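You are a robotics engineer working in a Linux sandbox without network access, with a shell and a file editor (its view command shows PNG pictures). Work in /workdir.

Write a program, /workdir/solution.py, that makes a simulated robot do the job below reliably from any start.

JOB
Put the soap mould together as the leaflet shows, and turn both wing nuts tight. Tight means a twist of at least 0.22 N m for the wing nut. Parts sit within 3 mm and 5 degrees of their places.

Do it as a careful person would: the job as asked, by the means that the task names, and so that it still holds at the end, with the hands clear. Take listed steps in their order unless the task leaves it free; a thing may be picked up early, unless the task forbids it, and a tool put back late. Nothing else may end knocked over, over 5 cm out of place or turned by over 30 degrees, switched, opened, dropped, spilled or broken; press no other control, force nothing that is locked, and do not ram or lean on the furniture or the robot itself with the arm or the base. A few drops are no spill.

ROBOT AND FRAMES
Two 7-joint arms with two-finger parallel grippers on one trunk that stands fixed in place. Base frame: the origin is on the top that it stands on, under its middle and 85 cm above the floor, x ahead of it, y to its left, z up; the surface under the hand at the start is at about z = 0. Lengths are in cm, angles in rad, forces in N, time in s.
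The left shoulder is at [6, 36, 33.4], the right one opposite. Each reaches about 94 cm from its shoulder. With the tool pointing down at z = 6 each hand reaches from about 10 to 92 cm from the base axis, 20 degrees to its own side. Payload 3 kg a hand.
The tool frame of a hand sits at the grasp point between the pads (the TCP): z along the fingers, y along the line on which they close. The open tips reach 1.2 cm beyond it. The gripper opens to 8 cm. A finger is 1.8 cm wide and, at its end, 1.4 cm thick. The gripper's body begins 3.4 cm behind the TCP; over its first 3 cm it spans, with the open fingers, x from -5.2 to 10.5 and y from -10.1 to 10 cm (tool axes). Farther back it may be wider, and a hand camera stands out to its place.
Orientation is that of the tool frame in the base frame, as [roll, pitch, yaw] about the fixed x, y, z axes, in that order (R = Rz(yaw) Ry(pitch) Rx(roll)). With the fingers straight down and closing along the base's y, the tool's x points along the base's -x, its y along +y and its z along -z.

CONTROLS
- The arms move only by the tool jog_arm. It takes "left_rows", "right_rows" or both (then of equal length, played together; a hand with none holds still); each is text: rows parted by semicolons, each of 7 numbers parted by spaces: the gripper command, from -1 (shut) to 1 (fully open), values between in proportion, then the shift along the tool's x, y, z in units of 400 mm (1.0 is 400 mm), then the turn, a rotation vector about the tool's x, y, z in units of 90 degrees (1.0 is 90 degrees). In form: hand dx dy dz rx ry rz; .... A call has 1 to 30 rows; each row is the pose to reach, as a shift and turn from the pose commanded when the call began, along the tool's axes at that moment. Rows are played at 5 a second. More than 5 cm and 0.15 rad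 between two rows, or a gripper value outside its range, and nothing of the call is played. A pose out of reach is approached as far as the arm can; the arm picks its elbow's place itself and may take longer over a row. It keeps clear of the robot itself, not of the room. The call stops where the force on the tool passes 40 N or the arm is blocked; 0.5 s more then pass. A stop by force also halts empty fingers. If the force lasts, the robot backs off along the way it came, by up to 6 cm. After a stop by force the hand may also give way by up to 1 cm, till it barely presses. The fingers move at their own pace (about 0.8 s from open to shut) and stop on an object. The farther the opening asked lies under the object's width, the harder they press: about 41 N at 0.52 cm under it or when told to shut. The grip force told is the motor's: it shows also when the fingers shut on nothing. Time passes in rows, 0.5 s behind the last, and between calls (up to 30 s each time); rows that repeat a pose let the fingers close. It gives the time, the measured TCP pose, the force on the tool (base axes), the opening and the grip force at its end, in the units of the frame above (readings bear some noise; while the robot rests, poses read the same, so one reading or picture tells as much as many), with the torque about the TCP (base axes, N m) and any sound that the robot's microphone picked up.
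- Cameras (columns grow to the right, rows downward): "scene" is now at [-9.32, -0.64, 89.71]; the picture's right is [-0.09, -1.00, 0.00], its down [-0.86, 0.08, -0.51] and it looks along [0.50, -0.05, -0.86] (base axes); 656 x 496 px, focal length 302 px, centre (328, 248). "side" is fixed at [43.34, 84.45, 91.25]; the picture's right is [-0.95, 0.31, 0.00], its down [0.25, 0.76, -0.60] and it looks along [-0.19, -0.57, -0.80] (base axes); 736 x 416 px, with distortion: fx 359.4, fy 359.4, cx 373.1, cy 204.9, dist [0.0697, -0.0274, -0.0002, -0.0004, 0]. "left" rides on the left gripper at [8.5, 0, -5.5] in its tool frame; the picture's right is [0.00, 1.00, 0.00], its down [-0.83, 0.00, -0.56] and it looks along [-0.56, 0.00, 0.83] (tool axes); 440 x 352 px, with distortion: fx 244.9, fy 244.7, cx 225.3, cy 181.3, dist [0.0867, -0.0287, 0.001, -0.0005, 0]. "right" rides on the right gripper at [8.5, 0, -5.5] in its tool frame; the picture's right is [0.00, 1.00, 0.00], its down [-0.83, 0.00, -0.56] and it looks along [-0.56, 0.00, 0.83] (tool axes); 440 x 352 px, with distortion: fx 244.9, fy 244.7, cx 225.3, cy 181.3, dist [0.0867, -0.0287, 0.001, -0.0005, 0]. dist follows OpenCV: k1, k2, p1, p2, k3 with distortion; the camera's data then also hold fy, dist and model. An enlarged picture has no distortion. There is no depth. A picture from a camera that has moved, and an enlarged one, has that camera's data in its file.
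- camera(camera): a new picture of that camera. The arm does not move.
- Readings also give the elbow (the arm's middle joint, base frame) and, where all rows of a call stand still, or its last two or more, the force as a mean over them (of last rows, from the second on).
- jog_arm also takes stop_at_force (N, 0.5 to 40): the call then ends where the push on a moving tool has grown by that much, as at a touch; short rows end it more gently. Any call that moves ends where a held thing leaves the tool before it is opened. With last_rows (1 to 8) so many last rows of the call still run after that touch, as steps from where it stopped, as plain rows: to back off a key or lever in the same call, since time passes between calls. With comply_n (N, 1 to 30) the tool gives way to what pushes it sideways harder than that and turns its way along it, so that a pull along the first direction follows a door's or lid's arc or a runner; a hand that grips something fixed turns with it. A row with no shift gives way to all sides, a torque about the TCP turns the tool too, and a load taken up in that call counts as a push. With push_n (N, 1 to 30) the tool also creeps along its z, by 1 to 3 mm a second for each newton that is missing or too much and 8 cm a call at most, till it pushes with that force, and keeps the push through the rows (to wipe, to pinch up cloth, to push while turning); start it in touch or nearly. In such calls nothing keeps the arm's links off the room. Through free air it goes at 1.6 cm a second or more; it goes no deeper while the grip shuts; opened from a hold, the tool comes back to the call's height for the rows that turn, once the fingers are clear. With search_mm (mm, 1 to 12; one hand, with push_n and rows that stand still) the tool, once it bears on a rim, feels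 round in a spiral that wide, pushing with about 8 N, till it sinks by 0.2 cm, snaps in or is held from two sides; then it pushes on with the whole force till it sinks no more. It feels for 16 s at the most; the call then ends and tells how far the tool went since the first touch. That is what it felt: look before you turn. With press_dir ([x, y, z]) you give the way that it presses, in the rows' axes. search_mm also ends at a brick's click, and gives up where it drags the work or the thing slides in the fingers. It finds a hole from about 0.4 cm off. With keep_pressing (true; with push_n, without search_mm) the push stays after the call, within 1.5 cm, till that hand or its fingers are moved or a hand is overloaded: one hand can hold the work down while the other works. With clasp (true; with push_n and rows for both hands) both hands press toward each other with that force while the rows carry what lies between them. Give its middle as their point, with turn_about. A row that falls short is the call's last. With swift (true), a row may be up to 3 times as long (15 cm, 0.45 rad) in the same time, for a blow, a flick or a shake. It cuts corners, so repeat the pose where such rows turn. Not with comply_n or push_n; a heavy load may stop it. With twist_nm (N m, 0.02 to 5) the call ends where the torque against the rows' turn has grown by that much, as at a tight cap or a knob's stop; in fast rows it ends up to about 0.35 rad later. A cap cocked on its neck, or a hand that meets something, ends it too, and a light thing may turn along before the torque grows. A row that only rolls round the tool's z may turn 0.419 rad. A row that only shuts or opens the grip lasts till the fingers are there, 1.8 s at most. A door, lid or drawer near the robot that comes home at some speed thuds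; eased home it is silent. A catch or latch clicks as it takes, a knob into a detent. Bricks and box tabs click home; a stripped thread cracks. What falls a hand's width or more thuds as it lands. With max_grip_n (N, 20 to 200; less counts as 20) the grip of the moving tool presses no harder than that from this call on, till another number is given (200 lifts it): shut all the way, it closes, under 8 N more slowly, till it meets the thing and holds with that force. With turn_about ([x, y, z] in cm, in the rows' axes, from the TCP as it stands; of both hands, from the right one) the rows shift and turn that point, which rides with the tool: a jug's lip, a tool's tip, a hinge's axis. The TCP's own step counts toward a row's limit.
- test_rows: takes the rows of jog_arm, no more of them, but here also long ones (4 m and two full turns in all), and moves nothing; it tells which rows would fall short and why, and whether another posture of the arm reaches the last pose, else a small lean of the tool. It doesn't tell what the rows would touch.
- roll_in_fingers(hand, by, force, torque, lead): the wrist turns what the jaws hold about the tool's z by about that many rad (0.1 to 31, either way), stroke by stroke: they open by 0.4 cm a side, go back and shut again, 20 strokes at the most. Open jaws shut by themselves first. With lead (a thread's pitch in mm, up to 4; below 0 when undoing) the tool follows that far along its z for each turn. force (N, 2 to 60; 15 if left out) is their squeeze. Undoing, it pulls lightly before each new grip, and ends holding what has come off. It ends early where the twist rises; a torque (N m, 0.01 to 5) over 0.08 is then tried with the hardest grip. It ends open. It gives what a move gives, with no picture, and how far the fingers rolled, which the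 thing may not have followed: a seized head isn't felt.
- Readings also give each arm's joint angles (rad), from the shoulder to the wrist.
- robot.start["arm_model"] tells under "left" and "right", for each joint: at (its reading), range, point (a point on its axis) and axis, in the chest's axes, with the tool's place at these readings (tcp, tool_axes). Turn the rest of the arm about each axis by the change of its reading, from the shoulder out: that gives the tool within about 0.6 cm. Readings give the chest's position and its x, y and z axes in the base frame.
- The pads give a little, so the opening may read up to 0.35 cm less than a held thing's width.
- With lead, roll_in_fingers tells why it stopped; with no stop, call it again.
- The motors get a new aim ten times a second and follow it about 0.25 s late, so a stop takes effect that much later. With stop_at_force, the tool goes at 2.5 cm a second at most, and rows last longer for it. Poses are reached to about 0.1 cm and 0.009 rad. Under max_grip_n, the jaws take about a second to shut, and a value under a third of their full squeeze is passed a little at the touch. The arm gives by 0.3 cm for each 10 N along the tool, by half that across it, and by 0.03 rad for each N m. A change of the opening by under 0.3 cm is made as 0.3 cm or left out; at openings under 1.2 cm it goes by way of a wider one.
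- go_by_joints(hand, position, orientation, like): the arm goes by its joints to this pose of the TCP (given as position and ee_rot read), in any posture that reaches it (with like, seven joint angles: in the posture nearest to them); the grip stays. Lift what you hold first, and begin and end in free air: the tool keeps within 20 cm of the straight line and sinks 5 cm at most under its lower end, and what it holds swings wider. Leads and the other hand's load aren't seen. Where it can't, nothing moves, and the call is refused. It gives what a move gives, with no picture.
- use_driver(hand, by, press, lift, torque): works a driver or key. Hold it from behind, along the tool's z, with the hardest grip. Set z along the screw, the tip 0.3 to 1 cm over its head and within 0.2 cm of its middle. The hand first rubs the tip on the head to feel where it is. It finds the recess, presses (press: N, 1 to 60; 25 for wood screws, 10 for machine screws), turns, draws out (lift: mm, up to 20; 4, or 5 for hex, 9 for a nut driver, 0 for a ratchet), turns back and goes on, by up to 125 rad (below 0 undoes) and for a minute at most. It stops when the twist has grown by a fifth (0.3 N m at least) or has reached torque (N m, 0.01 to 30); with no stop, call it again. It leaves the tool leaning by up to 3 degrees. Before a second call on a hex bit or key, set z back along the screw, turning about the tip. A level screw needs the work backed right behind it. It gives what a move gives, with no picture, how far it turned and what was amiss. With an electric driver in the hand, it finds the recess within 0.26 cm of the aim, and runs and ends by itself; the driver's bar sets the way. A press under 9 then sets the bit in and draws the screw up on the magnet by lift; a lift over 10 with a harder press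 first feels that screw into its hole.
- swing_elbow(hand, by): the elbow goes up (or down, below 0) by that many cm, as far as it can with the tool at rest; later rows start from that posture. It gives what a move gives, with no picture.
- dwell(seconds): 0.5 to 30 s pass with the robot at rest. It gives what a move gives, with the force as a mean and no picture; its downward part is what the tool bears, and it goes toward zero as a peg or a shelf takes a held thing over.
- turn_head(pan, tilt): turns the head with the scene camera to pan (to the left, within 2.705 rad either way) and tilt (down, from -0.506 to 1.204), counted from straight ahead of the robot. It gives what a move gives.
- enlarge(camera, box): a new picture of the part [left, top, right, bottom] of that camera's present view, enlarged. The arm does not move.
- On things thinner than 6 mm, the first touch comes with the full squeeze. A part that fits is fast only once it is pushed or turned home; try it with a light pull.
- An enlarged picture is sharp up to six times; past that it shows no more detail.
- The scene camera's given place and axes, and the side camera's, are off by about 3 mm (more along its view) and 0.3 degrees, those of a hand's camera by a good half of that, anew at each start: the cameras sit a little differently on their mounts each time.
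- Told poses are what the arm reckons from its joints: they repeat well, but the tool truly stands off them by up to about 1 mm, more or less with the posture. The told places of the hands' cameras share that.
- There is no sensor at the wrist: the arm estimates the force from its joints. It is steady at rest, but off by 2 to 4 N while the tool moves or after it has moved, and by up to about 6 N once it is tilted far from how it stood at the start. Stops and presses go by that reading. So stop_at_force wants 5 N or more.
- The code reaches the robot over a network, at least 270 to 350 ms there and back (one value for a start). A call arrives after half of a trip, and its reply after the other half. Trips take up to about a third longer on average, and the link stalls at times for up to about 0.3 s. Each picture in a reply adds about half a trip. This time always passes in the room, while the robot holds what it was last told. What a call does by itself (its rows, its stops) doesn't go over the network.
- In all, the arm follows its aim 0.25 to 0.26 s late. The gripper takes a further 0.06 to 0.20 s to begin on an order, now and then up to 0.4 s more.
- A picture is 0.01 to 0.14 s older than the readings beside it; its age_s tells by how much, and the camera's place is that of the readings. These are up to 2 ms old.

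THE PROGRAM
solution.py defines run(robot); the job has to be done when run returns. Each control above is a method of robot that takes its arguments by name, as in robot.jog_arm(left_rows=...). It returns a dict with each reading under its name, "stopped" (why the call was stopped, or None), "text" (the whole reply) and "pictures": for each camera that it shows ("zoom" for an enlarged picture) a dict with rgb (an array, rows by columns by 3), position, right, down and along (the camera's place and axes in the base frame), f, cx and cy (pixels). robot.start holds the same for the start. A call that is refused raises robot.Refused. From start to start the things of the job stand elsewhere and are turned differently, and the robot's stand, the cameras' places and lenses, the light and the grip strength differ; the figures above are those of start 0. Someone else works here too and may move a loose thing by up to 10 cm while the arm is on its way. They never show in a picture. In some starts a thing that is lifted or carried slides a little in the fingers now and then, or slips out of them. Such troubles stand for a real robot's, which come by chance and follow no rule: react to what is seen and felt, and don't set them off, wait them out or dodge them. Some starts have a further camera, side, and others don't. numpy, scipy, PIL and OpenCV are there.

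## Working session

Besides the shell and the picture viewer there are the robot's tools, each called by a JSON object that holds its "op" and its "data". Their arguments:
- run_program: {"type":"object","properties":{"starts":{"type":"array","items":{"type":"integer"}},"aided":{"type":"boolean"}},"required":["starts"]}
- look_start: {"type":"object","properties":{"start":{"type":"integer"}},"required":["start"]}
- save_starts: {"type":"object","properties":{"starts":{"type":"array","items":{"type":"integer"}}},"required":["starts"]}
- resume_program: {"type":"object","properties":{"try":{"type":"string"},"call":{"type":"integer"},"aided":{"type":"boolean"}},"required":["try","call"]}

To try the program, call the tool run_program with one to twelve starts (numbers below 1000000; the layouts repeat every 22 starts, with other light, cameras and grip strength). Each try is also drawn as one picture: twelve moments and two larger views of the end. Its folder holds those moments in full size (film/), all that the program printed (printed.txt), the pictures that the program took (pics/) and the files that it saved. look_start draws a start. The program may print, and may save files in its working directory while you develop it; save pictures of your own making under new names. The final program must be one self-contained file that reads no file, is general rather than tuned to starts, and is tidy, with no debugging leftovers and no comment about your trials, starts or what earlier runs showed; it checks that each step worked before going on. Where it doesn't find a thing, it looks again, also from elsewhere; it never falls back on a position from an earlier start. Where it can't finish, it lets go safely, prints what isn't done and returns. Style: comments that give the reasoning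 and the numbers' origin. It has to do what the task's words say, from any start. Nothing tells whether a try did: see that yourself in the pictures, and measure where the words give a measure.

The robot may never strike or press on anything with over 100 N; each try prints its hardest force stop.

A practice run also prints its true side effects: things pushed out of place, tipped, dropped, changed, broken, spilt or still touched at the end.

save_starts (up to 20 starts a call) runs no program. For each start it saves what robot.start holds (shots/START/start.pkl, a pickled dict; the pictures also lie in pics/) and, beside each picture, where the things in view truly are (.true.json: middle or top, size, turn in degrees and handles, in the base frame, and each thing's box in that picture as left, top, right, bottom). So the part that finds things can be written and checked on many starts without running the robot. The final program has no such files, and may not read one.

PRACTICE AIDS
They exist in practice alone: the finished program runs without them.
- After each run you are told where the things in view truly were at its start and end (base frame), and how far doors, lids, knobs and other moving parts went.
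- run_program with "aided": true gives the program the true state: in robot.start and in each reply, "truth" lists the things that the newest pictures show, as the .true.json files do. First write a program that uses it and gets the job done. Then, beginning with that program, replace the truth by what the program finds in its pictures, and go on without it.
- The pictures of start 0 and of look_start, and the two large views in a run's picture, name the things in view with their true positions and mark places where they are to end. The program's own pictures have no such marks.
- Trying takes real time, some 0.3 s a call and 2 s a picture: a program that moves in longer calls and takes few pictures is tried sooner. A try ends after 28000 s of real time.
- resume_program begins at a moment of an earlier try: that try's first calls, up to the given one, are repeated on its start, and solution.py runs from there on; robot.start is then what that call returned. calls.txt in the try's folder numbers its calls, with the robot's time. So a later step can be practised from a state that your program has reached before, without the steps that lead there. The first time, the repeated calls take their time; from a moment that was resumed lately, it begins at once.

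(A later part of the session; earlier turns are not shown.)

```bash
cd /workdir && cat dev/src/60_plans*
```

```text
# ----------------------------------------------------------------------------
# Choosing how to take a part
# ----------------------------------------------------------------------------

# tool: the tool's pose in the part's frame. firm: whether the hold stands the push into a seat.
# under: the side of the part that has to be on the floor as the fingers close, if that matters.
# sure: whether the part stays as it lies when they close, or may turn between them.
Grasp = collections.namedtuple("Grasp", "tool width cost firm under sure", defaults=(0, 0, True, 0 * Z, True))
Plan = collections.namedtuple("Plan", "arm part grasp target cost")
# Costs are in no unit: about 1 for each thing that is a little tight or awkward.
STOPOVER = 2  # the cost of setting a part down and taking it up again
AWKWARD = 9  # a way into the seat that costs more is weighed against a stopover
STEEPEST = 1.8  # a hand leans by 60 degrees at the most


def opening_for(width):
    """4 mm to spare on each side. Under 1.2 cm the jaws would go by way of a wider opening."""
    return max(width + 0.8, 1.25)


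@functools.cache
def grasps(kind):
    """The ways to hold a kind of part."""
    shape, found = SHAPES[kind], []
    (length, thickness, height), all_round = shape.high - shape.low, range(-180, 180, 10)

    def add(point, closing, straight, width, tilts, cost=0.0, pads=((0, 0),), firm=True, under=0 * Z):
        """Fingers along `straight`, or tilted about the line of closing. `point` lies at one of
        `pads`, which are places on the pad: along the tool's x and z."""
        for tilt, side, (aside, ahead) in itertools.product(tilts, (1, -1), pads):
            tool = tool_pose(point, side * closing, carry(turn(closing, tilt * DEG), straight))
            found.append(Grasp(tool @ shift(-aside, 0, -ahead), width, cost + abs(aside) + ahead ** 2, firm, under))

    if kind == "wing nut":
        # The wings' tips give a hold that leaves the hole free, however the nut lies.
        add((0, 0, 1.8), X, -Z, 4.1, all_round,
            pads=list(itertools.product((0, -0.35, 0.35, -0.7, 0.7), (0.15, 0.45, 0.7))))
        # Once it has rolled, the lower tip is 4 mm over the floor. Only level fingers get down to
        # that, and they catch it with the lowest corner of a pad.
        for roll, way in itertools.product((NUT_ROLL, -NUT_ROLL), (1, -1)):
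            level, down = carry(turn(Z, roll), [X, way * Y])
            add(1.87 * Z + 0.4 * down, level, down, 4.05, range(-50, 51, 10), 1,
                [(0, 0.9), (0.45, 0.95), (-0.45, 0.95), (0.66, 0.96), (-0.66, 0.96)], firm=False, under=down)
        # Upside down it stands on its wings' tips, which only the very ends of the pads get down to.
        add((0, 0, 1.8), X, Z, 4.1, range(-50, 51, 10), 1,
            [(0, 1.1), (0.45, 1.1), (-0.45, 1.1), (0.75, 1.1), (-0.75, 1.1)], firm=False)
        # To move it only: across the hub, or with one finger under the hub and one between the wings.
        add((0, 0, 0.6), Y, -Z, 1.6, all_round, 1, [(0, 0.7), (0, 0.95)], firm=False)
        add((0, 0, 0.73), Z, Y, 1.46, all_round, 1, [(0, ahead) for ahead in (0.5, 0.8, 1.05, 1.25, 1.45)], firm=False)
    elif kind == "clamp block":
        for level, (closing, width) in itertools.product((1.1, 2.7, 4.5), ((Y, 2.6), (X, 3.6))):
            add((0, 0, level), closing, -Z, width, all_round, pads=((0, 0), (0, 0.6), (0, 1.1)))
        add((0.65, 0, 4.9), X, -Z, 4.9, all_round, 0.3, pads=((0, 0), (0, 0.4)))
    else:
        # The pads lie between the notches: on a whole tooth, and in the mould within a cell
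        # or, half off the board's end, outside the sides.
        places = (2.1, 6.4) if kind in ("side", "long divider") else (2.7, 3.3, 7.55)
        for place, way in itertools.product(places, (1, -1)):
            cost = 0.15 * place + (place > 7)
            for depth in (0.35, 0.05):
                add((way * place, 0, height - depth), Y, -Z, thickness, range(-45, 46, 15), cost + 0.35 - depth)
            add((way * place, 0, 0.35), Y, Z, thickness, range(-45, 46, 15), cost)
            for face in (1, -1):
                # A flat board is taken by its edges, with the tips short of what it lies on.
                add((way * place, face * (thickness / 2 - 1.3), height / 2), Z, face * Y, height, [0], cost,
                    [(0, ahead) for ahead in (0, 0.3, 0.85) if ahead < thickness - 0.3])
        if kind != "side":
            # Their tops are plain or thin: only an end in the camera's view tells if they slide in the fingers.
            ends = [(length / 2, 0, height), (-length / 2, 0, height)]
            for k, grasp in enumerate(found):
                local = carry(inv(grasp.tool @ CAMERA), ends)
                found[k] = grasp._replace(cost=grasp.cost + 3 * (np.abs(local[:, 1] / local[:, 2]).min() > 0.6))
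    hands = np.array([grasp.tool @ hand_boxes(opening_for(grasp.width)) for grasp in found])
    return [grasp for grasp, room in zip(found, clearance(hands, shape.boxes)) if room > 0.1]


def nips(part):
    """Holds on whatever of a block or a nut the fingers get round, for where its grasps have no room."""
    points = carry(part.pose, np.r_[part.shape.points, part.shape.spots])
    foot, found = np.r_[part.middle[:2], points[:, 2].min()], []
    # The lowest edge of the tips is beside the part's middle, from just off the floor to over a rack's bar.
    places = list(itertools.product(np.arange(-8, 9) * 0.3, [0], (0.1, 0.6, 1.1, 1.6)))
    for heading, tilt in itertools.product(np.arange(48) * 7.5 * DEG, np.arange(-30, 61, 10) * DEG):
        tools = np.array([from_above(point, heading, tilt) for point in foot + carry(turn(Z, heading), places)])
        tools = tools @ shift(0.9 * np.sign(tilt), 0, -1.2)
        x, y, z = ((points - tools[:, None, :3, 3]) @ tools[0, :3, :3]).transpose(2, 0, 1)
        # How far each point lies inside the outline of the pads, at the end of their way down and on it.
        depths = [np.minimum(0.9 - np.abs(x - height * tools[0, 2, 0]), 1.2 - z + height * tools[0, 2, 2])
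                  for height in (0, 0.7, 1.4)]
        (low, high), (inner_low, inner_high) = (
            (np.where(inside, y, 9).min(1), np.where(inside, y, -9).max(1))
            for inside in (np.max(depths, 0) > -0.15, depths[0] > 0.15))
        # A part that widens toward the pads' rim would be squeezed out.
        flare, bite = np.maximum(high - inner_high, inner_low - low), depths[0].max(1)
        for k in np.flatnonzero((flare < 0.45) & (bite > 0.3) & (high - low < 7)):
            found.append(Grasp(inv(part.pose) @ tools[k] @ shift(y=(low[k] + high[k]) / 2), round(high[k] - low[k], 1),
                               8 * flare[k] + 3 * (0.9 - bite[k]), firm=False, sure=False))
    return found


def crowding(obstacles, tools, widths):
    """What it costs to come down to these tool poses with open fingers; inf where the hand would touch."""
    opened = {width: hand_boxes(opening_for(width)) for width in set(widths)}
    hands = np.array(tools)[:, None] @ np.array([opened[width] for width in widths])
    fingers, body = np.full((2, len(hands)), 2.0)
    for height in (0, 1.5, 3, 5):
        free = (fingers > 0.04) & (body > 0.3)
        for room, boxes in ((fingers, hands[free, :6]), (body, hands[free, 6:])):
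            room[free] = np.minimum(room[free], clearance(lifted(boxes, height), obstacles, 2))
    cost = 3 * np.maximum(0, 0.5 - fingers) + np.maximum(0, 1.5 - body)
    return np.where((fingers > 0.04) & (body > 0.3), cost, np.inf)


def slant(tool, where):
    """How far a tool in a part's frame is from pointing down, in units of 35 degrees: the tilt of its camera."""
    return np.arccos(np.clip(-(where[..., 2, :3] * tool[..., :3, 2]).sum(-1), -1, 1)) / (35 * DEG)


def suits(grasp, where):
    """Whether a part at some pose lies as a grasp needs it to, within 14 degrees."""
    return -where[2, :3] @ grasp.under >= 0.97 * grasp.under @ grasp.under


def ways_to_hold(bench, part, where, choice=None):
    """The grasps for which there is room with a part at some pose, the cheapest first, with their costs."""
    choice = [grasp for grasp in (grasps(part.kind) if choice is None else choice)
              if suits(grasp, where) and slant(grasp.tool, where) < 2]
    if not choice:
        return []
    costs = crowding(bench.boxes((part,)), [where @ grasp.tool for grasp in choice], [grasp.width for grasp in choice])
    costs += [grasp.cost + 0.5 * slant(grasp.tool, where) for grasp in choice]
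    return [(costs[k], choice[k]) for k in costs.argsort() if costs[k] < np.inf]


def cheapest(plans):
    return min(filter(None, plans), key=lambda plan: plan.cost, default=None)


def plan_move(arms, part, targets, steepest, choice=None):
    """The easiest way for one arm to take a part to one of `targets`, pairs of cost and pose; or None."""
    bench, ways = arms[0].bench, ways_to_hold(arms[0].bench, part, part.pose, choice)
    if not ways or not targets:
        return None
    obstacles, reaches = bench.boxes((part,)), {}
    tools, poses = np.array([grasp.tool for _, grasp in ways]), np.array([where for _, where in targets])
    slants = slant(tools[:, None], poses)
    # The loose holds on a nut will do to set it on the floor, but not on its stud.
    allowed = (slants < steepest) & np.logical_or.outer([grasp.firm for _, grasp in ways], poses[:, 2, 3] < BASE_TOP)
    costs = np.where(allowed, slants, np.inf) + np.add.outer([way[0] for way in ways], [each[0] for each in targets])
    pairs = np.transpose(np.unravel_index(costs.argsort(axis=None)[:np.isfinite(costs).sum()], costs.shape))
    best, tried = Plan(None, part, None, None, np.inf), 0
    for first in range(0, len(pairs), 300):
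        way, target = pairs[first:first + 300].T
        if costs[way[0], target[0]] > best.cost or tried > 500:
            break
        batch = costs[way, target] + crowding(obstacles, poses[target] @ tools[way], [ways[k][1].width for k in way])
        for k, arm in itertools.product(batch.argsort()[:40], arms):
            grasp, where = ways[way[k]][1], poses[target[k]]
            cost = batch[k] + 0.5 * (arm is not arms[0])  # changing arms takes two long moves
            if cost + 0.3 < best.cost:
                if (arm, way[k]) not in reaches:
                    reaches[arm, way[k]] = arm.approach(part.pose @ grasp.tool)
                joints, strain = reaches[arm, way[k]]
                if cost + strain < best.cost:
                    tried += 1
                    cost += strain + arm.approach(where @ grasp.tool, joints)[1]
                    best = cheapest([best, Plan(arm, part, grasp, where, cost)])
    return best if best.arm else None


def seat_poses(bench, kind, seat):
    """The poses of a part that count as being in its seat."""
    count = {"clamp block": 1, "wing nut": 12}.get(kind, 2)
    return [(0, bench.frame @ seat @ turn(Z, 2 * np.pi * k / count)) for k in range(count)]


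def free_spots(bench, part):
    """Places where a block or a nut has a level floor to itself: between the robot and the base, and in the racks."""
    spots = carry(bench.frame, list(itertools.product((-23, -20, -13, -10, -3.5), range(-27, 25, 6), [0])))
    spots[:, 2] = bench.floor(spots)
    pad = box(*[(-0.45 * part.shape.size, 0.45 * part.shape.size)] * 2, (0.3, 5))
    return [spot for spot in spots if clearance(pose(spot) @ pad[None], bench.boxes((part,))) > 0.1
            and (bench.floor(carry(pose(spot) @ pad, CUBE.corners)) == spot[2]).all()]


@functools.cache
def ways_to_lie(kind):
    """Poses in which to let go of a block or a nut on the floor, what they cost, and which of them each settles in."""
    if kind == "clamp block":
        ways = [(turn(axis, 90 * DEG), 0, 0) for axis in (0 * X, X, -X, -Y)]
    else:
        # Let go up to 30 degrees off upright, a nut rocks onto its foot: it topples only from 43 on.
        ways = [(turn(X, lean * 10 * DEG) @ turn(Z, roll), (lean / 1.8) ** 2, -lean)
                for roll in (0, NUT_ROLL, -NUT_ROLL) for lean in range(-3, 4)]
        # From up to 116 degrees it falls back onto its side. At 123 it rests on its hub's rim and its wings' tips.
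        ways += [(turn(axis, lean * DEG) @ turn(Z, roll), cost, step) for axis in (X, -X) for lean, roll, cost, step in
                 ((90, NUT_ROLL, 0, 0), (90, -NUT_ROLL, 0, 0), (90, 0, 1, -1), (105, 0, 2, -2),
                  (123, 0, 1, 0), (140, 0, 3, -1))]
    poses, costs, steps = map(np.array, zip(*ways))
    poses = poses @ pose(-SHAPES[kind].middle)
    poses[:, 2, 3] -= [carry(where, SHAPES[kind].corners)[:, 2].min() for where in poses]
    return poses, costs, np.arange(len(ways)) + steps


def bearings(tools):
    """The heading, in twelfths of a turn, and the tilt, in tens of degrees, of tools that close level."""
    return (np.round(np.arctan2(-tools[:, 0, 1], tools[:, 1, 1]) / (30 * DEG)).astype(int) % 12,
            np.round(np.arctan2(tools[:, 2, 0], -tools[:, 2, 2]) / (10 * DEG)).astype(int))


@functools.cache
def rough_reach(arm, point, heading, tilt):
    return arm.approach(from_above(point, heading * 30 * DEG, tilt * 10 * DEG))[1]


def stopovers(arms, part, seat):
    """Poses in which to set a block or a nut down, each with the cost of the best way on into the seat.

    The costs are worked out backward from the seat, for hand poses rounded to a lattice.
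    """
    bench, held = arms[0].bench, grasps(part.kind)
    obstacles, spots = bench.boxes((part,)), free_spots(bench, part)
    tools, widths, efforts, firm, *_ = map(np.array, zip(*held))
    lies, lie_costs, settles = ways_to_lie(part.kind)

    def holds(poses, obstacles):
        """Which grasps have room at which of these poses, the tools there, and the costs."""
        placed, slants = poses[:, None] @ tools, slant(tools, poses[:, None])
        which, grasp = np.nonzero((np.abs(placed[..., 2, 1]) < 0.1) & (slants < STEEPEST))
        free = crowding(obstacles, placed[which, grasp], widths[grasp]) < np.inf
        which, grasp = which[free], grasp[free]
        return which, grasp, placed[which, grasp], slants[which, grasp] + efforts[grasp] / 2

    # For each arm and grasp: the cost of finishing with the part in that hand.
    finish = np.full((len(arms), len(held)), np.inf)
    _, grasp, placed, costs = holds(np.array([where for _, where in seat_poses(bench, part.kind, seat)]), obstacles)
    for row, arm in zip(finish, arms):
        point = tuple(placed[:, :3, 3].mean(0).round())
        np.minimum.at(row, grasp, costs + [rough_reach(arm, point, *bearing) for bearing in zip(*bearings(placed))])
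    finish[:, ~firm] = np.inf

    # For each arm, spot, yaw of the part and hold on the floor: the cost of having the hand there.
    lie, grasp, placed, costs = holds(lies, box((-40, 40), (-40, 40), (-9, 0))[None])
    headings, tilts = bearings(placed)
    stances, stance = np.unique(np.c_[tilts, np.ceil(4 * placed[:, 2, 3]) / 4], axis=0, return_inverse=True)
    lattice = list(itertools.product(spots, range(12), stances))
    crowded = crowding(obstacles, [from_above(spot + height * Z, heading * 30 * DEG, tilt * 10 * DEG)
                                   for spot, heading, (tilt, height) in lattice], [2] * len(lattice))
    table = np.array([[cost + rough_reach(arm, tuple(spot + 2 * Z), heading, tilt) if cost < np.inf else cost
                       for cost, (spot, heading, (tilt, _)) in zip(crowded, lattice)] for arm in arms])
    hand = table.reshape(len(arms), len(spots), 12, -1)[:, :, (np.arange(12)[:, None] + headings) % 12, stance] + costs
    unsuited = np.where([suits(held[k], lies[m]) for k, m in zip(grasp, lie)], 0, np.inf)

    # A part that topples in a rack is hard to get at again.
    in_rack = clearance(np.array([pose(spot) @ CUBE.boxes for spot in spots]), bench.frame @ PITS) < 0
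    for _ in range(3):  # to stand it up, to lay it where that can be done, and to tip it if it is upside down
        onward = np.full((len(lies), 12, len(spots)), np.inf)
        np.minimum.at(onward, lie, (hand + unsuited + finish[:, None, None, grasp]).min(0).T)
        onward = onward[settles].T + lie_costs + STOPOVER + 2 * in_rack[:, None, None]
        np.minimum.at(finish.T, grasp, (hand + onward[:, :, lie]).min((1, 2)).T)
    return [(onward[k, yaw, m], pose(spots[k]) @ turn(Z, yaw * 30 * DEG) @ lies[m])
            for k, yaw, m in np.argwhere(onward < np.inf)]


def plan_fit(arms, part, seat):
    """Straight into the seat. With a board the hand leans by under 35 degrees, so its camera sees the way in."""
    return plan_move(arms, part, seat_poses(arms[0].bench, part.kind, seat), 1 if part.is_board else STEEPEST)


def settled(part, where):
    """The pose in which a block or a nut comes to rest when it is let go on the floor."""
    lies, _, settles = ways_to_lie(part.kind)
    lie = (lies[:, 2, :3] @ where[2, :3]).argmax()
    ground = where @ inv(lies[lie])
    return pose(ground[:3, 3]) @ turn(Z, yaw_of(ground)) @ lies[settles[lie]]


def at_rest(bench, part, where):
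    """A measured pose, set right if the part lies on the floor: the pictures are up to 3 mm and 5 degrees off."""
    for ideal in [where] if part.is_board else [settled(part, where), where]:
        laid = bench.laid(part.shape, ideal)
        if np.less(gap(laid, where), (0.35, 6 * DEG)).all():
            return laid
    return where


def with_carry(part, targets):
    """Adds the cost of the way to each target: a part is better not carried far."""
    return [(cost + 0.03 * np.linalg.norm(where[:3, 3] - part.middle), where) for cost, where in targets]


def plan_detour(arms, part, seat):
    """To a place from which a block or a nut goes on better, and not to one where it has been. Or None."""
    targets, unwanted = stopovers(arms, part, seat), part.visited + [part.pose]
    for _ in range(8):
        targets = [(cost, where) for cost, where in targets
                   if all(np.greater(gap(where, each), (3, 0.4)).any() for each in unwanted)]
        plan = plan_move(arms, part, with_carry(part, targets), STEEPEST)
        if plan is None:
            return None
        # The lattice is rough: make sure of the move after this one.
        promised = next(cost for cost, where in targets if np.array_equal(where, plan.target))
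        now, part.pose = part.pose, settled(part, plan.target)
        onward = plan_move(arms, part, seat_poses(arms[0].bench, part.kind, seat)
                           + [target for target in targets if target[0] < promised - STOPOVER], STEEPEST)
        part.pose = now
        if onward and onward.cost < promised + 3:
            return plan
        unwanted = [plan.target]
    return None


def plan_rescue(arms, part, seat):
    """To nip a block or a nut anyhow, and set it down in the open with the same side up. Or None."""
    bench, lie = arms[0].bench, settled(part, part.pose)
    in_reach = (nip for _, nip in ways_to_hold(bench, part, part.pose, nips(part))[:2000]
                if any(arm.approach(part.pose @ nip.tool)[1] < np.inf for arm in arms))
    targets = [(cost, bench.laid(part.shape, where @ inv(lie) @ part.pose))
               for cost, where in stopovers(arms, part, seat) if where[2, :3] @ lie[2, :3] > 0.999]
    return plan_move(arms, part, with_carry(part, targets), STEEPEST, list(itertools.islice(in_reach, 80)))


def handiness(arms, part, where):
    """From 0 to 1: how well hands get at a part that is left on the floor at some pose."""
    bench, poses = arms[0].bench, [where]
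    if part.kind == "wing nut" and abs(where[2, 2]) < 0.7:  # on its side, it may roll either way
        level = tool_pose(carry(where, part.shape.middle), Z, where[:3, 2] * (1, 1, 0))
        poses = [level @ turn(Z, roll) @ pose(-part.shape.middle) for roll in (NUT_ROLL, -NUT_ROLL)]
    counts = []
    for where in (bench.laid(part.shape, each) for each in poses):
        tools = np.reshape([where @ grasp.tool for _, grasp in ways_to_hold(bench, part, where)], (-1, 4, 4))
        stances = {(tuple(tool[:3, 3].round()), *bearing) for tool, *bearing in zip(tools, *bearings(tools))}
        ways = {stance[1:] for stance in stances if any(rough_reach(arm, *stance) < 4 for arm in arms)}
        counts.append(min(len(ways), 4))
    return np.sqrt(counts).mean() / 2


def ways_to_catch(arms, part):
    """Plans, as yet without a target, to get the fingers' tips onto a part, or astride a nut's hub."""
    spots = carry(part.pose, part.shape.spots)
    aside = np.linalg.norm((spots - part.middle)[:, :2], axis=1)
    # Fingers flat on a part hold it no better than the board does; a wedged hub, 2 cm across its corners, is safer.
    holds = [(np.r_[part.middle[:2], spots[aside < aside.min() + 1, 2].max()], 0, 5)]
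    holds += [(carry(part.pose, 0.6 * Z), 2, 0)] if part.kind == "wing nut" else []
    # The raised wing of a lying nut gives way by 6 mm.
    obstacles, plans = np.concatenate([arms[0].bench.boxes((part,)), lifted(part.boxes, -0.6)]), []
    for point, width, effort in holds:
        # The lower edge of the tips is 3 mm over the point. Astride, they close across the hub to within 33 degrees.
        tools = np.array([from_above(point + 0.3 * Z, heading * 30 * DEG, tilt * 10 * DEG) @ shift(tilt / 5, 0, -1.2)
                          for heading in range(12) for tilt in range(-4, 5)])
        tools = tools[np.abs(tools[:, :3, 1] @ part.pose[:3, 2]) < 0.55] if width else tools
        costs = crowding(obstacles, tools, [width] * len(tools)) + effort + np.abs(bearings(tools)[1]) / 2
        found = [Plan(arm, part, Grasp(inv(part.pose) @ tool, width), None, cost + arm.approach(tool)[1])
                 for tool, cost in zip(tools, costs) if cost < np.inf for arm in arms]
        plans += sorted((plan for plan in found if plan.cost < np.inf), key=lambda plan: plan.cost)[:16]
    return plans


def plan_drag(arms, part):
    """For a part that no grasp gets at: how to catch it, and where to draw it, out into the open. Or None."""
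    bench, corners, starts, plans = arms[0].bench, carry(part.pose, part.shape.corners), ways_to_catch(arms, part), []
    if not starts:
        return None
    obstacles, bottom = bench.boxes((part,)), corners[:, 2].min()
    tools = np.array([part.pose @ start.grasp.tool for start in starts])
    stances = list(zip(*bearings(tools)))

    def room(move):
        """How far the moved part is from the things that rise above what it lies on."""
        rising = obstacles[:, 2, 3] + np.abs(obstacles[:, 2, :3]).sum(1) > bottom + move[2] + 0.3
        return clearance(pose(move) @ part.boxes, obstacles[rising], 1.5)

    for length, bearing in itertools.product((3, 6, 10), np.arange(12) * 30 * DEG):
        move = carry(turn(Z, bearing), length * X)
        if min(room(share * move) for share in spread(length, 0.7)) < min(room(0 * move), 0.2) - 0.05:
            continue
        crowded = np.max([crowding(obstacles, pose(share * move) @ tools, [start.grasp.width for start in starts])
                          for share in (*spread(length, 2.5), 1)], 0)
        move[2] = min(0, bench.floor(corners + move).min() - bottom)
        target, end = pose(move) @ part.pose, tuple((part.middle + move + Z).round())
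        plan = cheapest(start._replace(target=target, cost=start.cost + more + rough_reach(start.arm, end, *stance))
                        for start, stance, more in zip(starts, stances, crowded) if more < np.inf)
        if plan and plan.cost < np.inf:
            # Best is where it can be taken; next best, on toward the open ground beside the racks.
            to_go = min(np.linalg.norm(carry(bench.frame, (-15, y, 0)) - part.middle - move) for y in (-19, 19))
            been = sum(gap(target, each)[0] < 2 for each in part.visited)
            plans.append(plan._replace(cost=plan.cost + 0.1 * length + 0.3 * to_go + 3 * been
                                       - 2 * room(move) - 12 * handiness(arms, part, target)))
    return cheapest(plans)


def meetings(giver, given, taken):
    """Poses in the air for a part that two hands hold by these grasps, each wrist on its own side."""
    wrists = np.array([carry(grasp.tool, -20 * Z) for grasp in (given, taken)])
    middle = (given.tool[:3, 3] + taken.tool[:3, 3]) / 2
    leftward = unit(wrists[0] - wrists[1]) * np.sign(giver.chain.shoulder[1])
    upward = np.cross(np.cross(leftward, wrists.mean(0) - middle + (0.1, 0.2, 0.3)), leftward)
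    return [shift(x, 0, z) @ turn(Z, yaw * DEG) @ turn(Y, lean * DEG) @ inv(tool_pose(middle, leftward, upward))
            for lean, (x, z), yaw in itertools.product((0, -30), ((33, 26), (38, 36)), (0, 25, -25))]


def plan_handover(arms, part, seat):
    """Two plans for a board or a block: one arm holds it out, the other takes it on into the seat. Or None."""
    bench = arms[0].bench

    def within_reach(arm, where):
        ways = ((cost + arm.approach(where @ grasp.tool)[1], grasp) for cost, grasp in ways_to_hold(bench, part, where))
        return [Plan(arm, part, grasp, where, cost)
                for cost, grasp in itertools.islice((way for way in ways if way[0] < np.inf), 30)]

    pairs = [pair for giver, taker in (arms, arms[::-1]) for pair in itertools.product(
        within_reach(giver, part.pose),
        [plan for _, where in seat_poses(bench, part.kind, seat) for plan in within_reach(taker, where)])]
    for give, receive in sorted(pairs, key=lambda pair: pair[0].cost + pair[1].cost):
        # Each hand comes or goes along its fingers, and the robot keeps 2 cm between them.
        hands = [plan.grasp.tool @ np.array([shift(z=-back) for back in (0, 3, 6)])[:, None]
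                 @ hand_boxes(opening_for(plan.grasp.width) + 1) for plan in (give, receive)]
        if min(clearance(hands[0], hands[1][0]).min(), clearance(hands[1], hands[0][0]).min()) < 2.2:
            continue
        for meeting in meetings(give.arm, give.grasp, receive.grasp):
            arms_there, strain = [], 0
            for plan, hand in zip((give, receive), hands):
                tool = meeting @ plan.grasp.tool
                joints, cost = plan.arm.posture(tool, None, tool @ shift(z=-6))
                strain += cost + 9 * (clearance(meeting @ hand, bench.boxes((part,))).min() < 2)
                if strain > 2:
                    break
                arms_there.append(np.concatenate([plan.arm.chain.limbs(joints)[0], meeting @ hand[0]]))
            else:
                if clearance(*arms_there) > 2.2:
                    return give._replace(target=meeting), receive
    return None
```

```bash
cd /workdir && cat dev/src/70_hands*
```

```text
# ----------------------------------------------------------------------------
# Taking and placing
# ----------------------------------------------------------------------------

class Lost(Setback):
    """A part is not where it was thought to be."""

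    def __init__(self, part, how):
        super().__init__(f"the {part.kind} {how}")
        self.part = part


def steer(arm, goal, **options):
    """Straight to a tool pose. Going on from the commanded pose takes out what the arm lags by."""
    return arm.line(goal @ inv(arm.pose) @ arm.aim, **options)


def lower(arm, goal, force):
    """Down to a tool pose and 3 mm on, as the arm gives that much. Returns how far over it the tool stops."""
    steer(arm, lifted(goal, -0.3), stride=0.4, stop_at_force=force)
    return arm.pose[2, 3] - goal[2, 3]


def work_in(arm, goal):
    """The same for a fit, which has only 0.6 mm of play: where the part bears on a rim, it feels round for its way."""
    short, before = lower(arm, goal, 8), np.inf
    while 0.25 < short < before - 0.15:
        if not arm.play([arm.aim] * 2, push_n=10, search_mm=3, press_dir=(-arm.aim[2, :3]).tolist()):
            break  # no way in was felt: if the tool has sunk, the part has only turned in the fingers
        short, before = arm.pose[2, 3] - goal[2, 3], short
    return short


def check_grip(arm):
    """The jaws stay apart by the part's width, less the give of the pads, while they hold it."""
    part = arm.held
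    part.pose = arm.pose @ arm.hold
    if not max(arm.grasp.sure * arm.grasp.width - 0.45, 0.15) < arm.width < arm.grasp.width + 0.3:
        arm.held = None
        # The first place to look for it is on whatever lies under the hand.
        falls = np.array([lifted(part.pose, -depth) for depth in np.arange(0, 60, 0.5)])
        part.pose = falls[(clearance(falls[:, None] @ part.shape.boxes, arm.bench.boxes((part,))) < 0).argmax()]
        raise Lost(part, "is not in the fingers")


def close_on(arm, part, grasp):
    """Shuts the fingers on a part. The pads bring it into their plane and leave it as it is otherwise."""
    off = step_of(inv(arm.pose) @ part.pose @ grasp.tool) * (1, 0, 1, 0, 1, 0)
    arm.grip(0)
    arm.held, arm.grasp, arm.hold = part, grasp, from_step(off) @ inv(grasp.tool)
    check_grip(arm)


def look_at_hold(arm, picture):
    """Measures how the part lies in the fingers.

    One view can hardly tell a shift along the part from one toward the camera, so a slide counts
    only where it explains the picture clearly better than a firm hold does.
    """
    part = arm.held
    fits = [fit_pose(part.shape, arm.pose @ arm.hold, [picture], (slide, 0.05, slide, 0.003, swing, 0.01),
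                     [], reach, arm.pose[:3, :3])
            for slide, swing, reach in ((0.04, 0.01, 0.15), (0.3, 0.08, 0.3), (0.6, 0.2, 0.8))]
    where, support = fits[np.argmax([support - 0.04 * k for k, (_, support) in enumerate(fits)])]
    if support < 0.35:
        raise Setback(f"the {part.kind} does not lie in the fingers as it should")
    arm.hold, part.pose = inv(arm.pose) @ where, where


def reach_for(plan, opening):
    """Brings the hand over a part and looks where exactly that is."""
    arm, part = plan.arm, plan.part
    arm.other.park()
    arm.grip(opening)
    arm.hover(part.pose @ plan.grasp.tool, 5)
    picture = snap(arm, np.r_[carry(part.pose, part.shape.corners), around(part.middle, 3.5)])
    where, support = fit_pose(part.shape, part.pose, [picture], (0.2, 0.2, 0.02, 0.01, 0.01, 0.05),
                              arm.bench.hiders((part,)), 0.35)
    if support < 0.4 or gap(where, part.pose)[1] > 10 * DEG:
        raise Lost(part, "is no longer where it was")
    part.pose = where
    part.visited.append(where)


def touch_down(arm, goal, beyond, force):
    """Down to a tool pose and so far beyond it, the last 6 mm slowly; returns whether the fingers met something."""
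    if arm.line(lifted(goal, 2.5), stride=0.5, stop_at_force=8):
        raise Setback(f"the {arm.side} hand is held up on its way down")
    return (steer(arm, lifted(goal, 0.6), stride=0.5, stop_at_force=8)
            or steer(arm, lifted(goal, -beyond), stride=0.1, stop_at_force=force))


def take(plan):
    """Takes the part and lifts it clear."""
    arm, part, grasp = plan.arm, plan.part, plan.grasp
    reach_for(plan, opening_for(grasp.width))
    # A lying nut gets away from fingers that are even 1 mm off the floor, so there they bear on it with some 6 N.
    goal, (beyond, force) = part.pose @ grasp.tool, (0, 8) if grasp.firm else (0.25, 14)
    if touch_down(arm, goal, beyond, force) and gap(goal, arm.pose)[0] > 0.3:
        raise Lost(part, "was not found by the fingers")
    close_on(arm, part, grasp)
    arm.line(arm.above(arm.aim, 2), stride=1.5)
    check_grip(arm)


def drag(plan):
    """Draws a part along the floor under the fingers' tips, which are shut or have a nut's hub wedged between them."""
    arm, part, width = plan.arm, plan.part, plan.grasp.width
    move = (plan.target - part.pose)[:3, 3]
    level, opening = move * (1, 1, 0), opening_for(width) if width else 0
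    reach_for(plan, opening)
    touched = touch_down(arm, part.pose @ plan.grasp.tool, 0.4 if width else 1, 8)
    if width:
        arm.grip(1.35)  # shut any further, the pads would ride up over the hub
    elif not touched:
        raise Lost(part, "was not found by the fingers")
    start, count = arm.pose, round(np.linalg.norm(level) / 0.4)
    arm.play([pose(level * k / count) @ arm.aim for k in range(count + 1)],
             push_n=7, press_dir=(-start[2, :3]).tolist())
    went = (arm.pose - start)[:3, 3]
    arm.grip(opening)
    arm.line(arm.above(arm.aim, 5), stride=2)
    if went[2] < move[2] - 0.7:
        raise Lost(part, "got away from under the fingers")
    part.pose = pose(went * (1, 1, 0) + move - level) @ part.pose


def hand_over(give, receive):
    """One arm takes the part and holds it out; the other takes it from there."""
    giver, taker, part = give.arm, receive.arm, give.part
    take(give)
    giver.travel(give.target @ give.grasp.tool)
    check_grip(giver)
    look_at_hold(giver, snap(giver))
    taker.grip(opening_for(receive.grasp.width) + 1)
    taker.travel(part.pose @ receive.grasp.tool @ shift(z=-6))
    check_grip(giver)
    in_front = [(CUBE, each) for each in giver.pose @ hand_boxes(giver.width)]
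    part.pose, support = fit_pose(part.shape, part.pose, [snap(taker)], (0.15,) * 3 + (0.02,) * 3, in_front, 0.4)
    if support < 0.35 or steer(taker, part.pose @ receive.grasp.tool, stride=0.5, stop_at_force=8):
        taker.line(taker.aim @ shift(z=-6))
        raise Setback(f"the {taker.side} hand does not get at the {part.kind}")
    close_on(taker, part, receive.grasp)
    giver.held = None
    giver.grip(opening_for(give.grasp.width) + 1)
    giver.line(giver.aim @ shift(z=-6))
    giver.park()
    check_grip(taker)


def let_go(arm):
    """Opens the fingers and rises clear of the part."""
    part, arm.held = arm.held, None
    part.pose = arm.pose @ arm.hold
    arm.grip(opening_for(arm.grasp.width))
    arm.line(arm.above(arm.aim, 5), stride=2)


def bring(arm, target, height):
    """Carries the held part to some height over a pose, and measures its hold there."""
    arm.hover(target @ inv(arm.hold), height)
    check_grip(arm)
    if arm.grasp.sure:
        look_at_hold(arm, snap(arm))


def set_down(arm, target):
    """Puts the held part on the table or the board."""
    bring(arm, target, 3)
    goal = target @ inv(arm.hold)
    arm.line(lifted(goal, 1), stride=0.5)
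    lower(arm, goal, 5)
    check_grip(arm)
    arm.line(lifted(arm.aim, 0.15))  # pressed on the floor, a leaning part would be flicked away
    let_go(arm)


def put_back(arm):
    """Returns the held part to where it was taken from or, with no way there, lowers it onto what is under it."""
    part = arm.held
    try:
        arm.hover(part.visited[-1] @ inv(arm.hold), 3)
        work_in(arm, part.visited[-1] @ inv(arm.hold))
    except Setback:
        lower(arm, lifted(arm.pose, -carry(arm.pose @ arm.hold, part.shape.corners)[:, 2].min()), 5)
    let_go(arm)


# How far over its seat each kind first meets the mould.
ENTRY = {"side": BASE_TOP - GROOVE_FLOOR, "long divider": BASE_TOP - GROOVE_FLOOR, "end": MOULD_TOP - BASE_TOP,
         "cross divider": MOULD_TOP - BASE_TOP, "clamp block": STUD_TOP - BASE_TOP, "wing nut": STUD_TOP - THREAD_TOP}


def see_mould(bench, picture):
    """The mould's frame as a picture has it, which takes out the 1 to 3 mm that arm and camera are off by there."""
    boards = [part for part in bench.seated() if part.is_board]
    shape = assembly(tuple((part.kind, *step_of(part.seat).round(6)) for part in boards))
    # The boards' edges lie only 4 mm apart, so a single fit may take one for its neighbour.
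    fits = [fit_pose(shape, bench.frame, [picture], reach * np.array([0.4, 0.4, 0.2, 0.008, 0.008, 0.02]),
                     bench.hiders(boards)[1:], reach) for reach in (0.25, 0.4, 0.6)]
    return max(fits, key=lambda fit: fit[1])[0]


def put_in(arm, target):
    """Puts the held part into its seat, steering by pictures that show both it and the base."""
    part, bench = arm.held, arm.bench
    seat, entry = inv(bench.frame) @ target, ENTRY[part.kind]
    bring(arm, target, entry + 2)
    for _ in range(3):
        arm.line(lifted(target, entry + 1.5) @ inv(arm.hold))
        for height in (0.8, 0.3):
            picture = snap(arm)
            check_grip(arm)
            look_at_hold(arm, picture)
            goal = see_mould(bench, picture) @ seat @ inv(arm.hold)
            steer(arm, lifted(goal, entry + height))
        short = work_in(arm, goal)
        check_grip(arm)
        if short < 0.35:
            let_go(arm)
            return check_seat(arm, part, target)
        arm.line(lifted(arm.aim, entry + 1 - short), stride=1)
    raise Setback(f"the {part.kind} stops {10 * short:.0f} mm over its seat")


def in_place(part, target):
    """Whether a part is within the job's 3 mm and 5 degrees of its place. A nut may have gone on down its thread."""
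    off, angle = part.middle - carry(target, part.shape.middle), gap(part.pose, target)[1]
    if part.kind == "wing nut":
        return np.linalg.norm([*off[:2], max(off[2], 0)]) < 0.3 and angle < 20 * DEG
    # A board with one end on the rim of its groove, 6 mm up, may be as near as that, and yet topple.
    raised = carry(part.pose - target, part.shape.corners)[:, 2].max()
    return np.linalg.norm(off) < 0.3 and angle < 4.5 * DEG and raised < 0.4


def check_seat(arm, part, target):
    """Looks whether the part, let go, stands in its seat."""
    bench, guesses = arm.bench, [target]
    if part.kind in ("side", "long divider"):
        # Only a look from the side tells whether it is down in its groove or has one end on the rim.
        go_look(arm, part.middle, part.shape.size / 2, edgewise(part))
        guesses += [target @ shift(0.3 * way, 0, 0.3) @ turn(Y, -0.6 * way / part.shape.size) for way in (1, -1)]
    picture = snap(arm, np.r_[carry(target, part.shape.corners), around(part.middle, 6)])
    part.pose = target
    frame = see_mould(bench, picture)
    fits = [fit_pose(part.shape, frame @ inv(bench.frame) @ guess, [picture],
                     (0.1, 0.1, 0.1, 0.05, 0.05, 0.05), bench.hiders((part,)), 0.25) for guess in guesses]
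    where, support = max(fits, key=lambda fit: fit[1])
    part.pose = bench.frame @ inv(frame) @ where
    if support < 0.35 or not in_place(part, target):
        raise Lost(part, "does not stand in its seat")
    part.pose, part.seat = target, inv(bench.frame) @ target


# ----------------------------------------------------------------------------
# Tightening
# ----------------------------------------------------------------------------

# The fingers work as a spanner: 2.2 cm apart and across the wings, they meet them after 43 degrees.
# Squeezed between the pads instead, the wings' tips would cam out before the nut is tight.
SPANNER, CLEAR_OF_WINGS, PLAY = 2.2, 5.4, 43 * DEG
TWIST = 0.7  # N m: the 0.22 asked for, the 0.3 by which the arm's reading may be off, and some to spare


def spin(arm, angle, stride=0.4, **options):
    """Turns the hand about its fingers, clockwise from above. Returns why it stopped, if it did."""
    start, count = arm.aim, int(np.ceil(abs(angle) / stride))
    stopped = arm.play([start @ turn(Z, angle * k / count) for k in (*range(1, count + 1), count)], **options)
    if stopped:
        arm.aim = start @ turn(Z, yaw_of(inv(start) @ arm.pose))
    return stopped


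def tighten(arms, nut):
    """Runs a nut down its stud by half turns, and pulls it tight."""
    bench = arms[0].bench

    def across(where):
        """The hand over the stud, its pads level with the wings all the way down."""
        return from_above((*where[:2, 3], bench.frame[2, 3] + BLOCK_TOP + 2.1), yaw_of(where))

    options = [(arm.approach(tool)[1] + 3 * (arm is not arms[0]), arm, tool)
               for arm in arms for tool in (across(nut.pose), across(nut.pose) @ turn(Z, np.pi))]
    _, arm, tool = min(options, key=lambda option: option[0])
    arm.other.park()
    arm.grip(CLEAR_OF_WINGS)
    arm.hover(tool, 3)
    stud = see_stud(arm, nut)
    # Each stroke ends at the same roll of the wrist, so that the strokes lie mid-way between its stops.
    end = (np.pi + PLAY) / 2
    spin(arm, (arm.roll + yaw_of(tool) - yaw_of(across(nut.pose)) + end) % np.pi - end - arm.roll)
    if steer(arm, pose(across(stud)[:3, 3], arm.pose[:3, :3]), stride=0.5, stop_at_force=8):
        raise Setback("the fingers do not get down beside the wing nut")
    # 6 mm of thread at a pitch of 1 mm are 12 half turns; some strokes are shorter.
    for _ in range(20):
        arm.grip(SPANNER)
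        holds = "torque" in str(spin(arm, end - arm.roll, twist_nm=TWIST))
        if holds:
            # Ease off, and feel slowly that it is the nut that holds against the hand.
            spin(arm, -0.5)
            holds = "torque" in str(spin(arm, 1.1, stride=0.05, twist_nm=TWIST))
        wings = arm.aim @ turn(Z, -PLAY)
        nut.pose = pose(nut.pose[:3, 3]) @ turn(Z, yaw_of(wings))
        spin(arm, -0.5)
        arm.grip(CLEAR_OF_WINGS)
        if holds:
            break
        spin(arm, yaw_of(inv(arm.aim) @ wings) - np.pi * (arm.roll > PLAY))
    else:
        raise Setback("the wing nut does not get tight")
    arm.line(lifted(wings, 3))
    see_stud(arm, nut)
    if nut.pose[2, 3] - bench.frame[2, 3] > BLOCK_TOP + 0.3:
        raise Setback("the wing nut is stuck above its block")
    nut.tight = True


def see_stud(arm, nut):
    """Measures how high a nut is on its stud and how its wings stand. Returns the stud's foot, as the arm has it."""
    bench, picture = arm.bench, snap(arm, around(nut.middle, 8))
    frame = see_mould(bench, picture)
    stud = frame @ shift(*nut.seat[:2, 3])
    fits = [fit_pose(nut.shape, stud @ shift(z=height) @ turn(Z, yaw_of(nut.pose) + off * DEG), [picture],
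                     (0.03, 0.03, 0.2, 0.01, 0.01, 0.2), bench.hiders((nut,)), 0.3)
            for height in (BLOCK_TOP, THREAD_TOP) for off in (0, -15, 15)]
    where, support = max(fits, key=lambda fit: fit[1])
    if support < 0.35:
        raise Lost(nut, "is not to be seen on its stud")
    nut.pose = bench.frame @ inv(frame) @ where
    return stud
```

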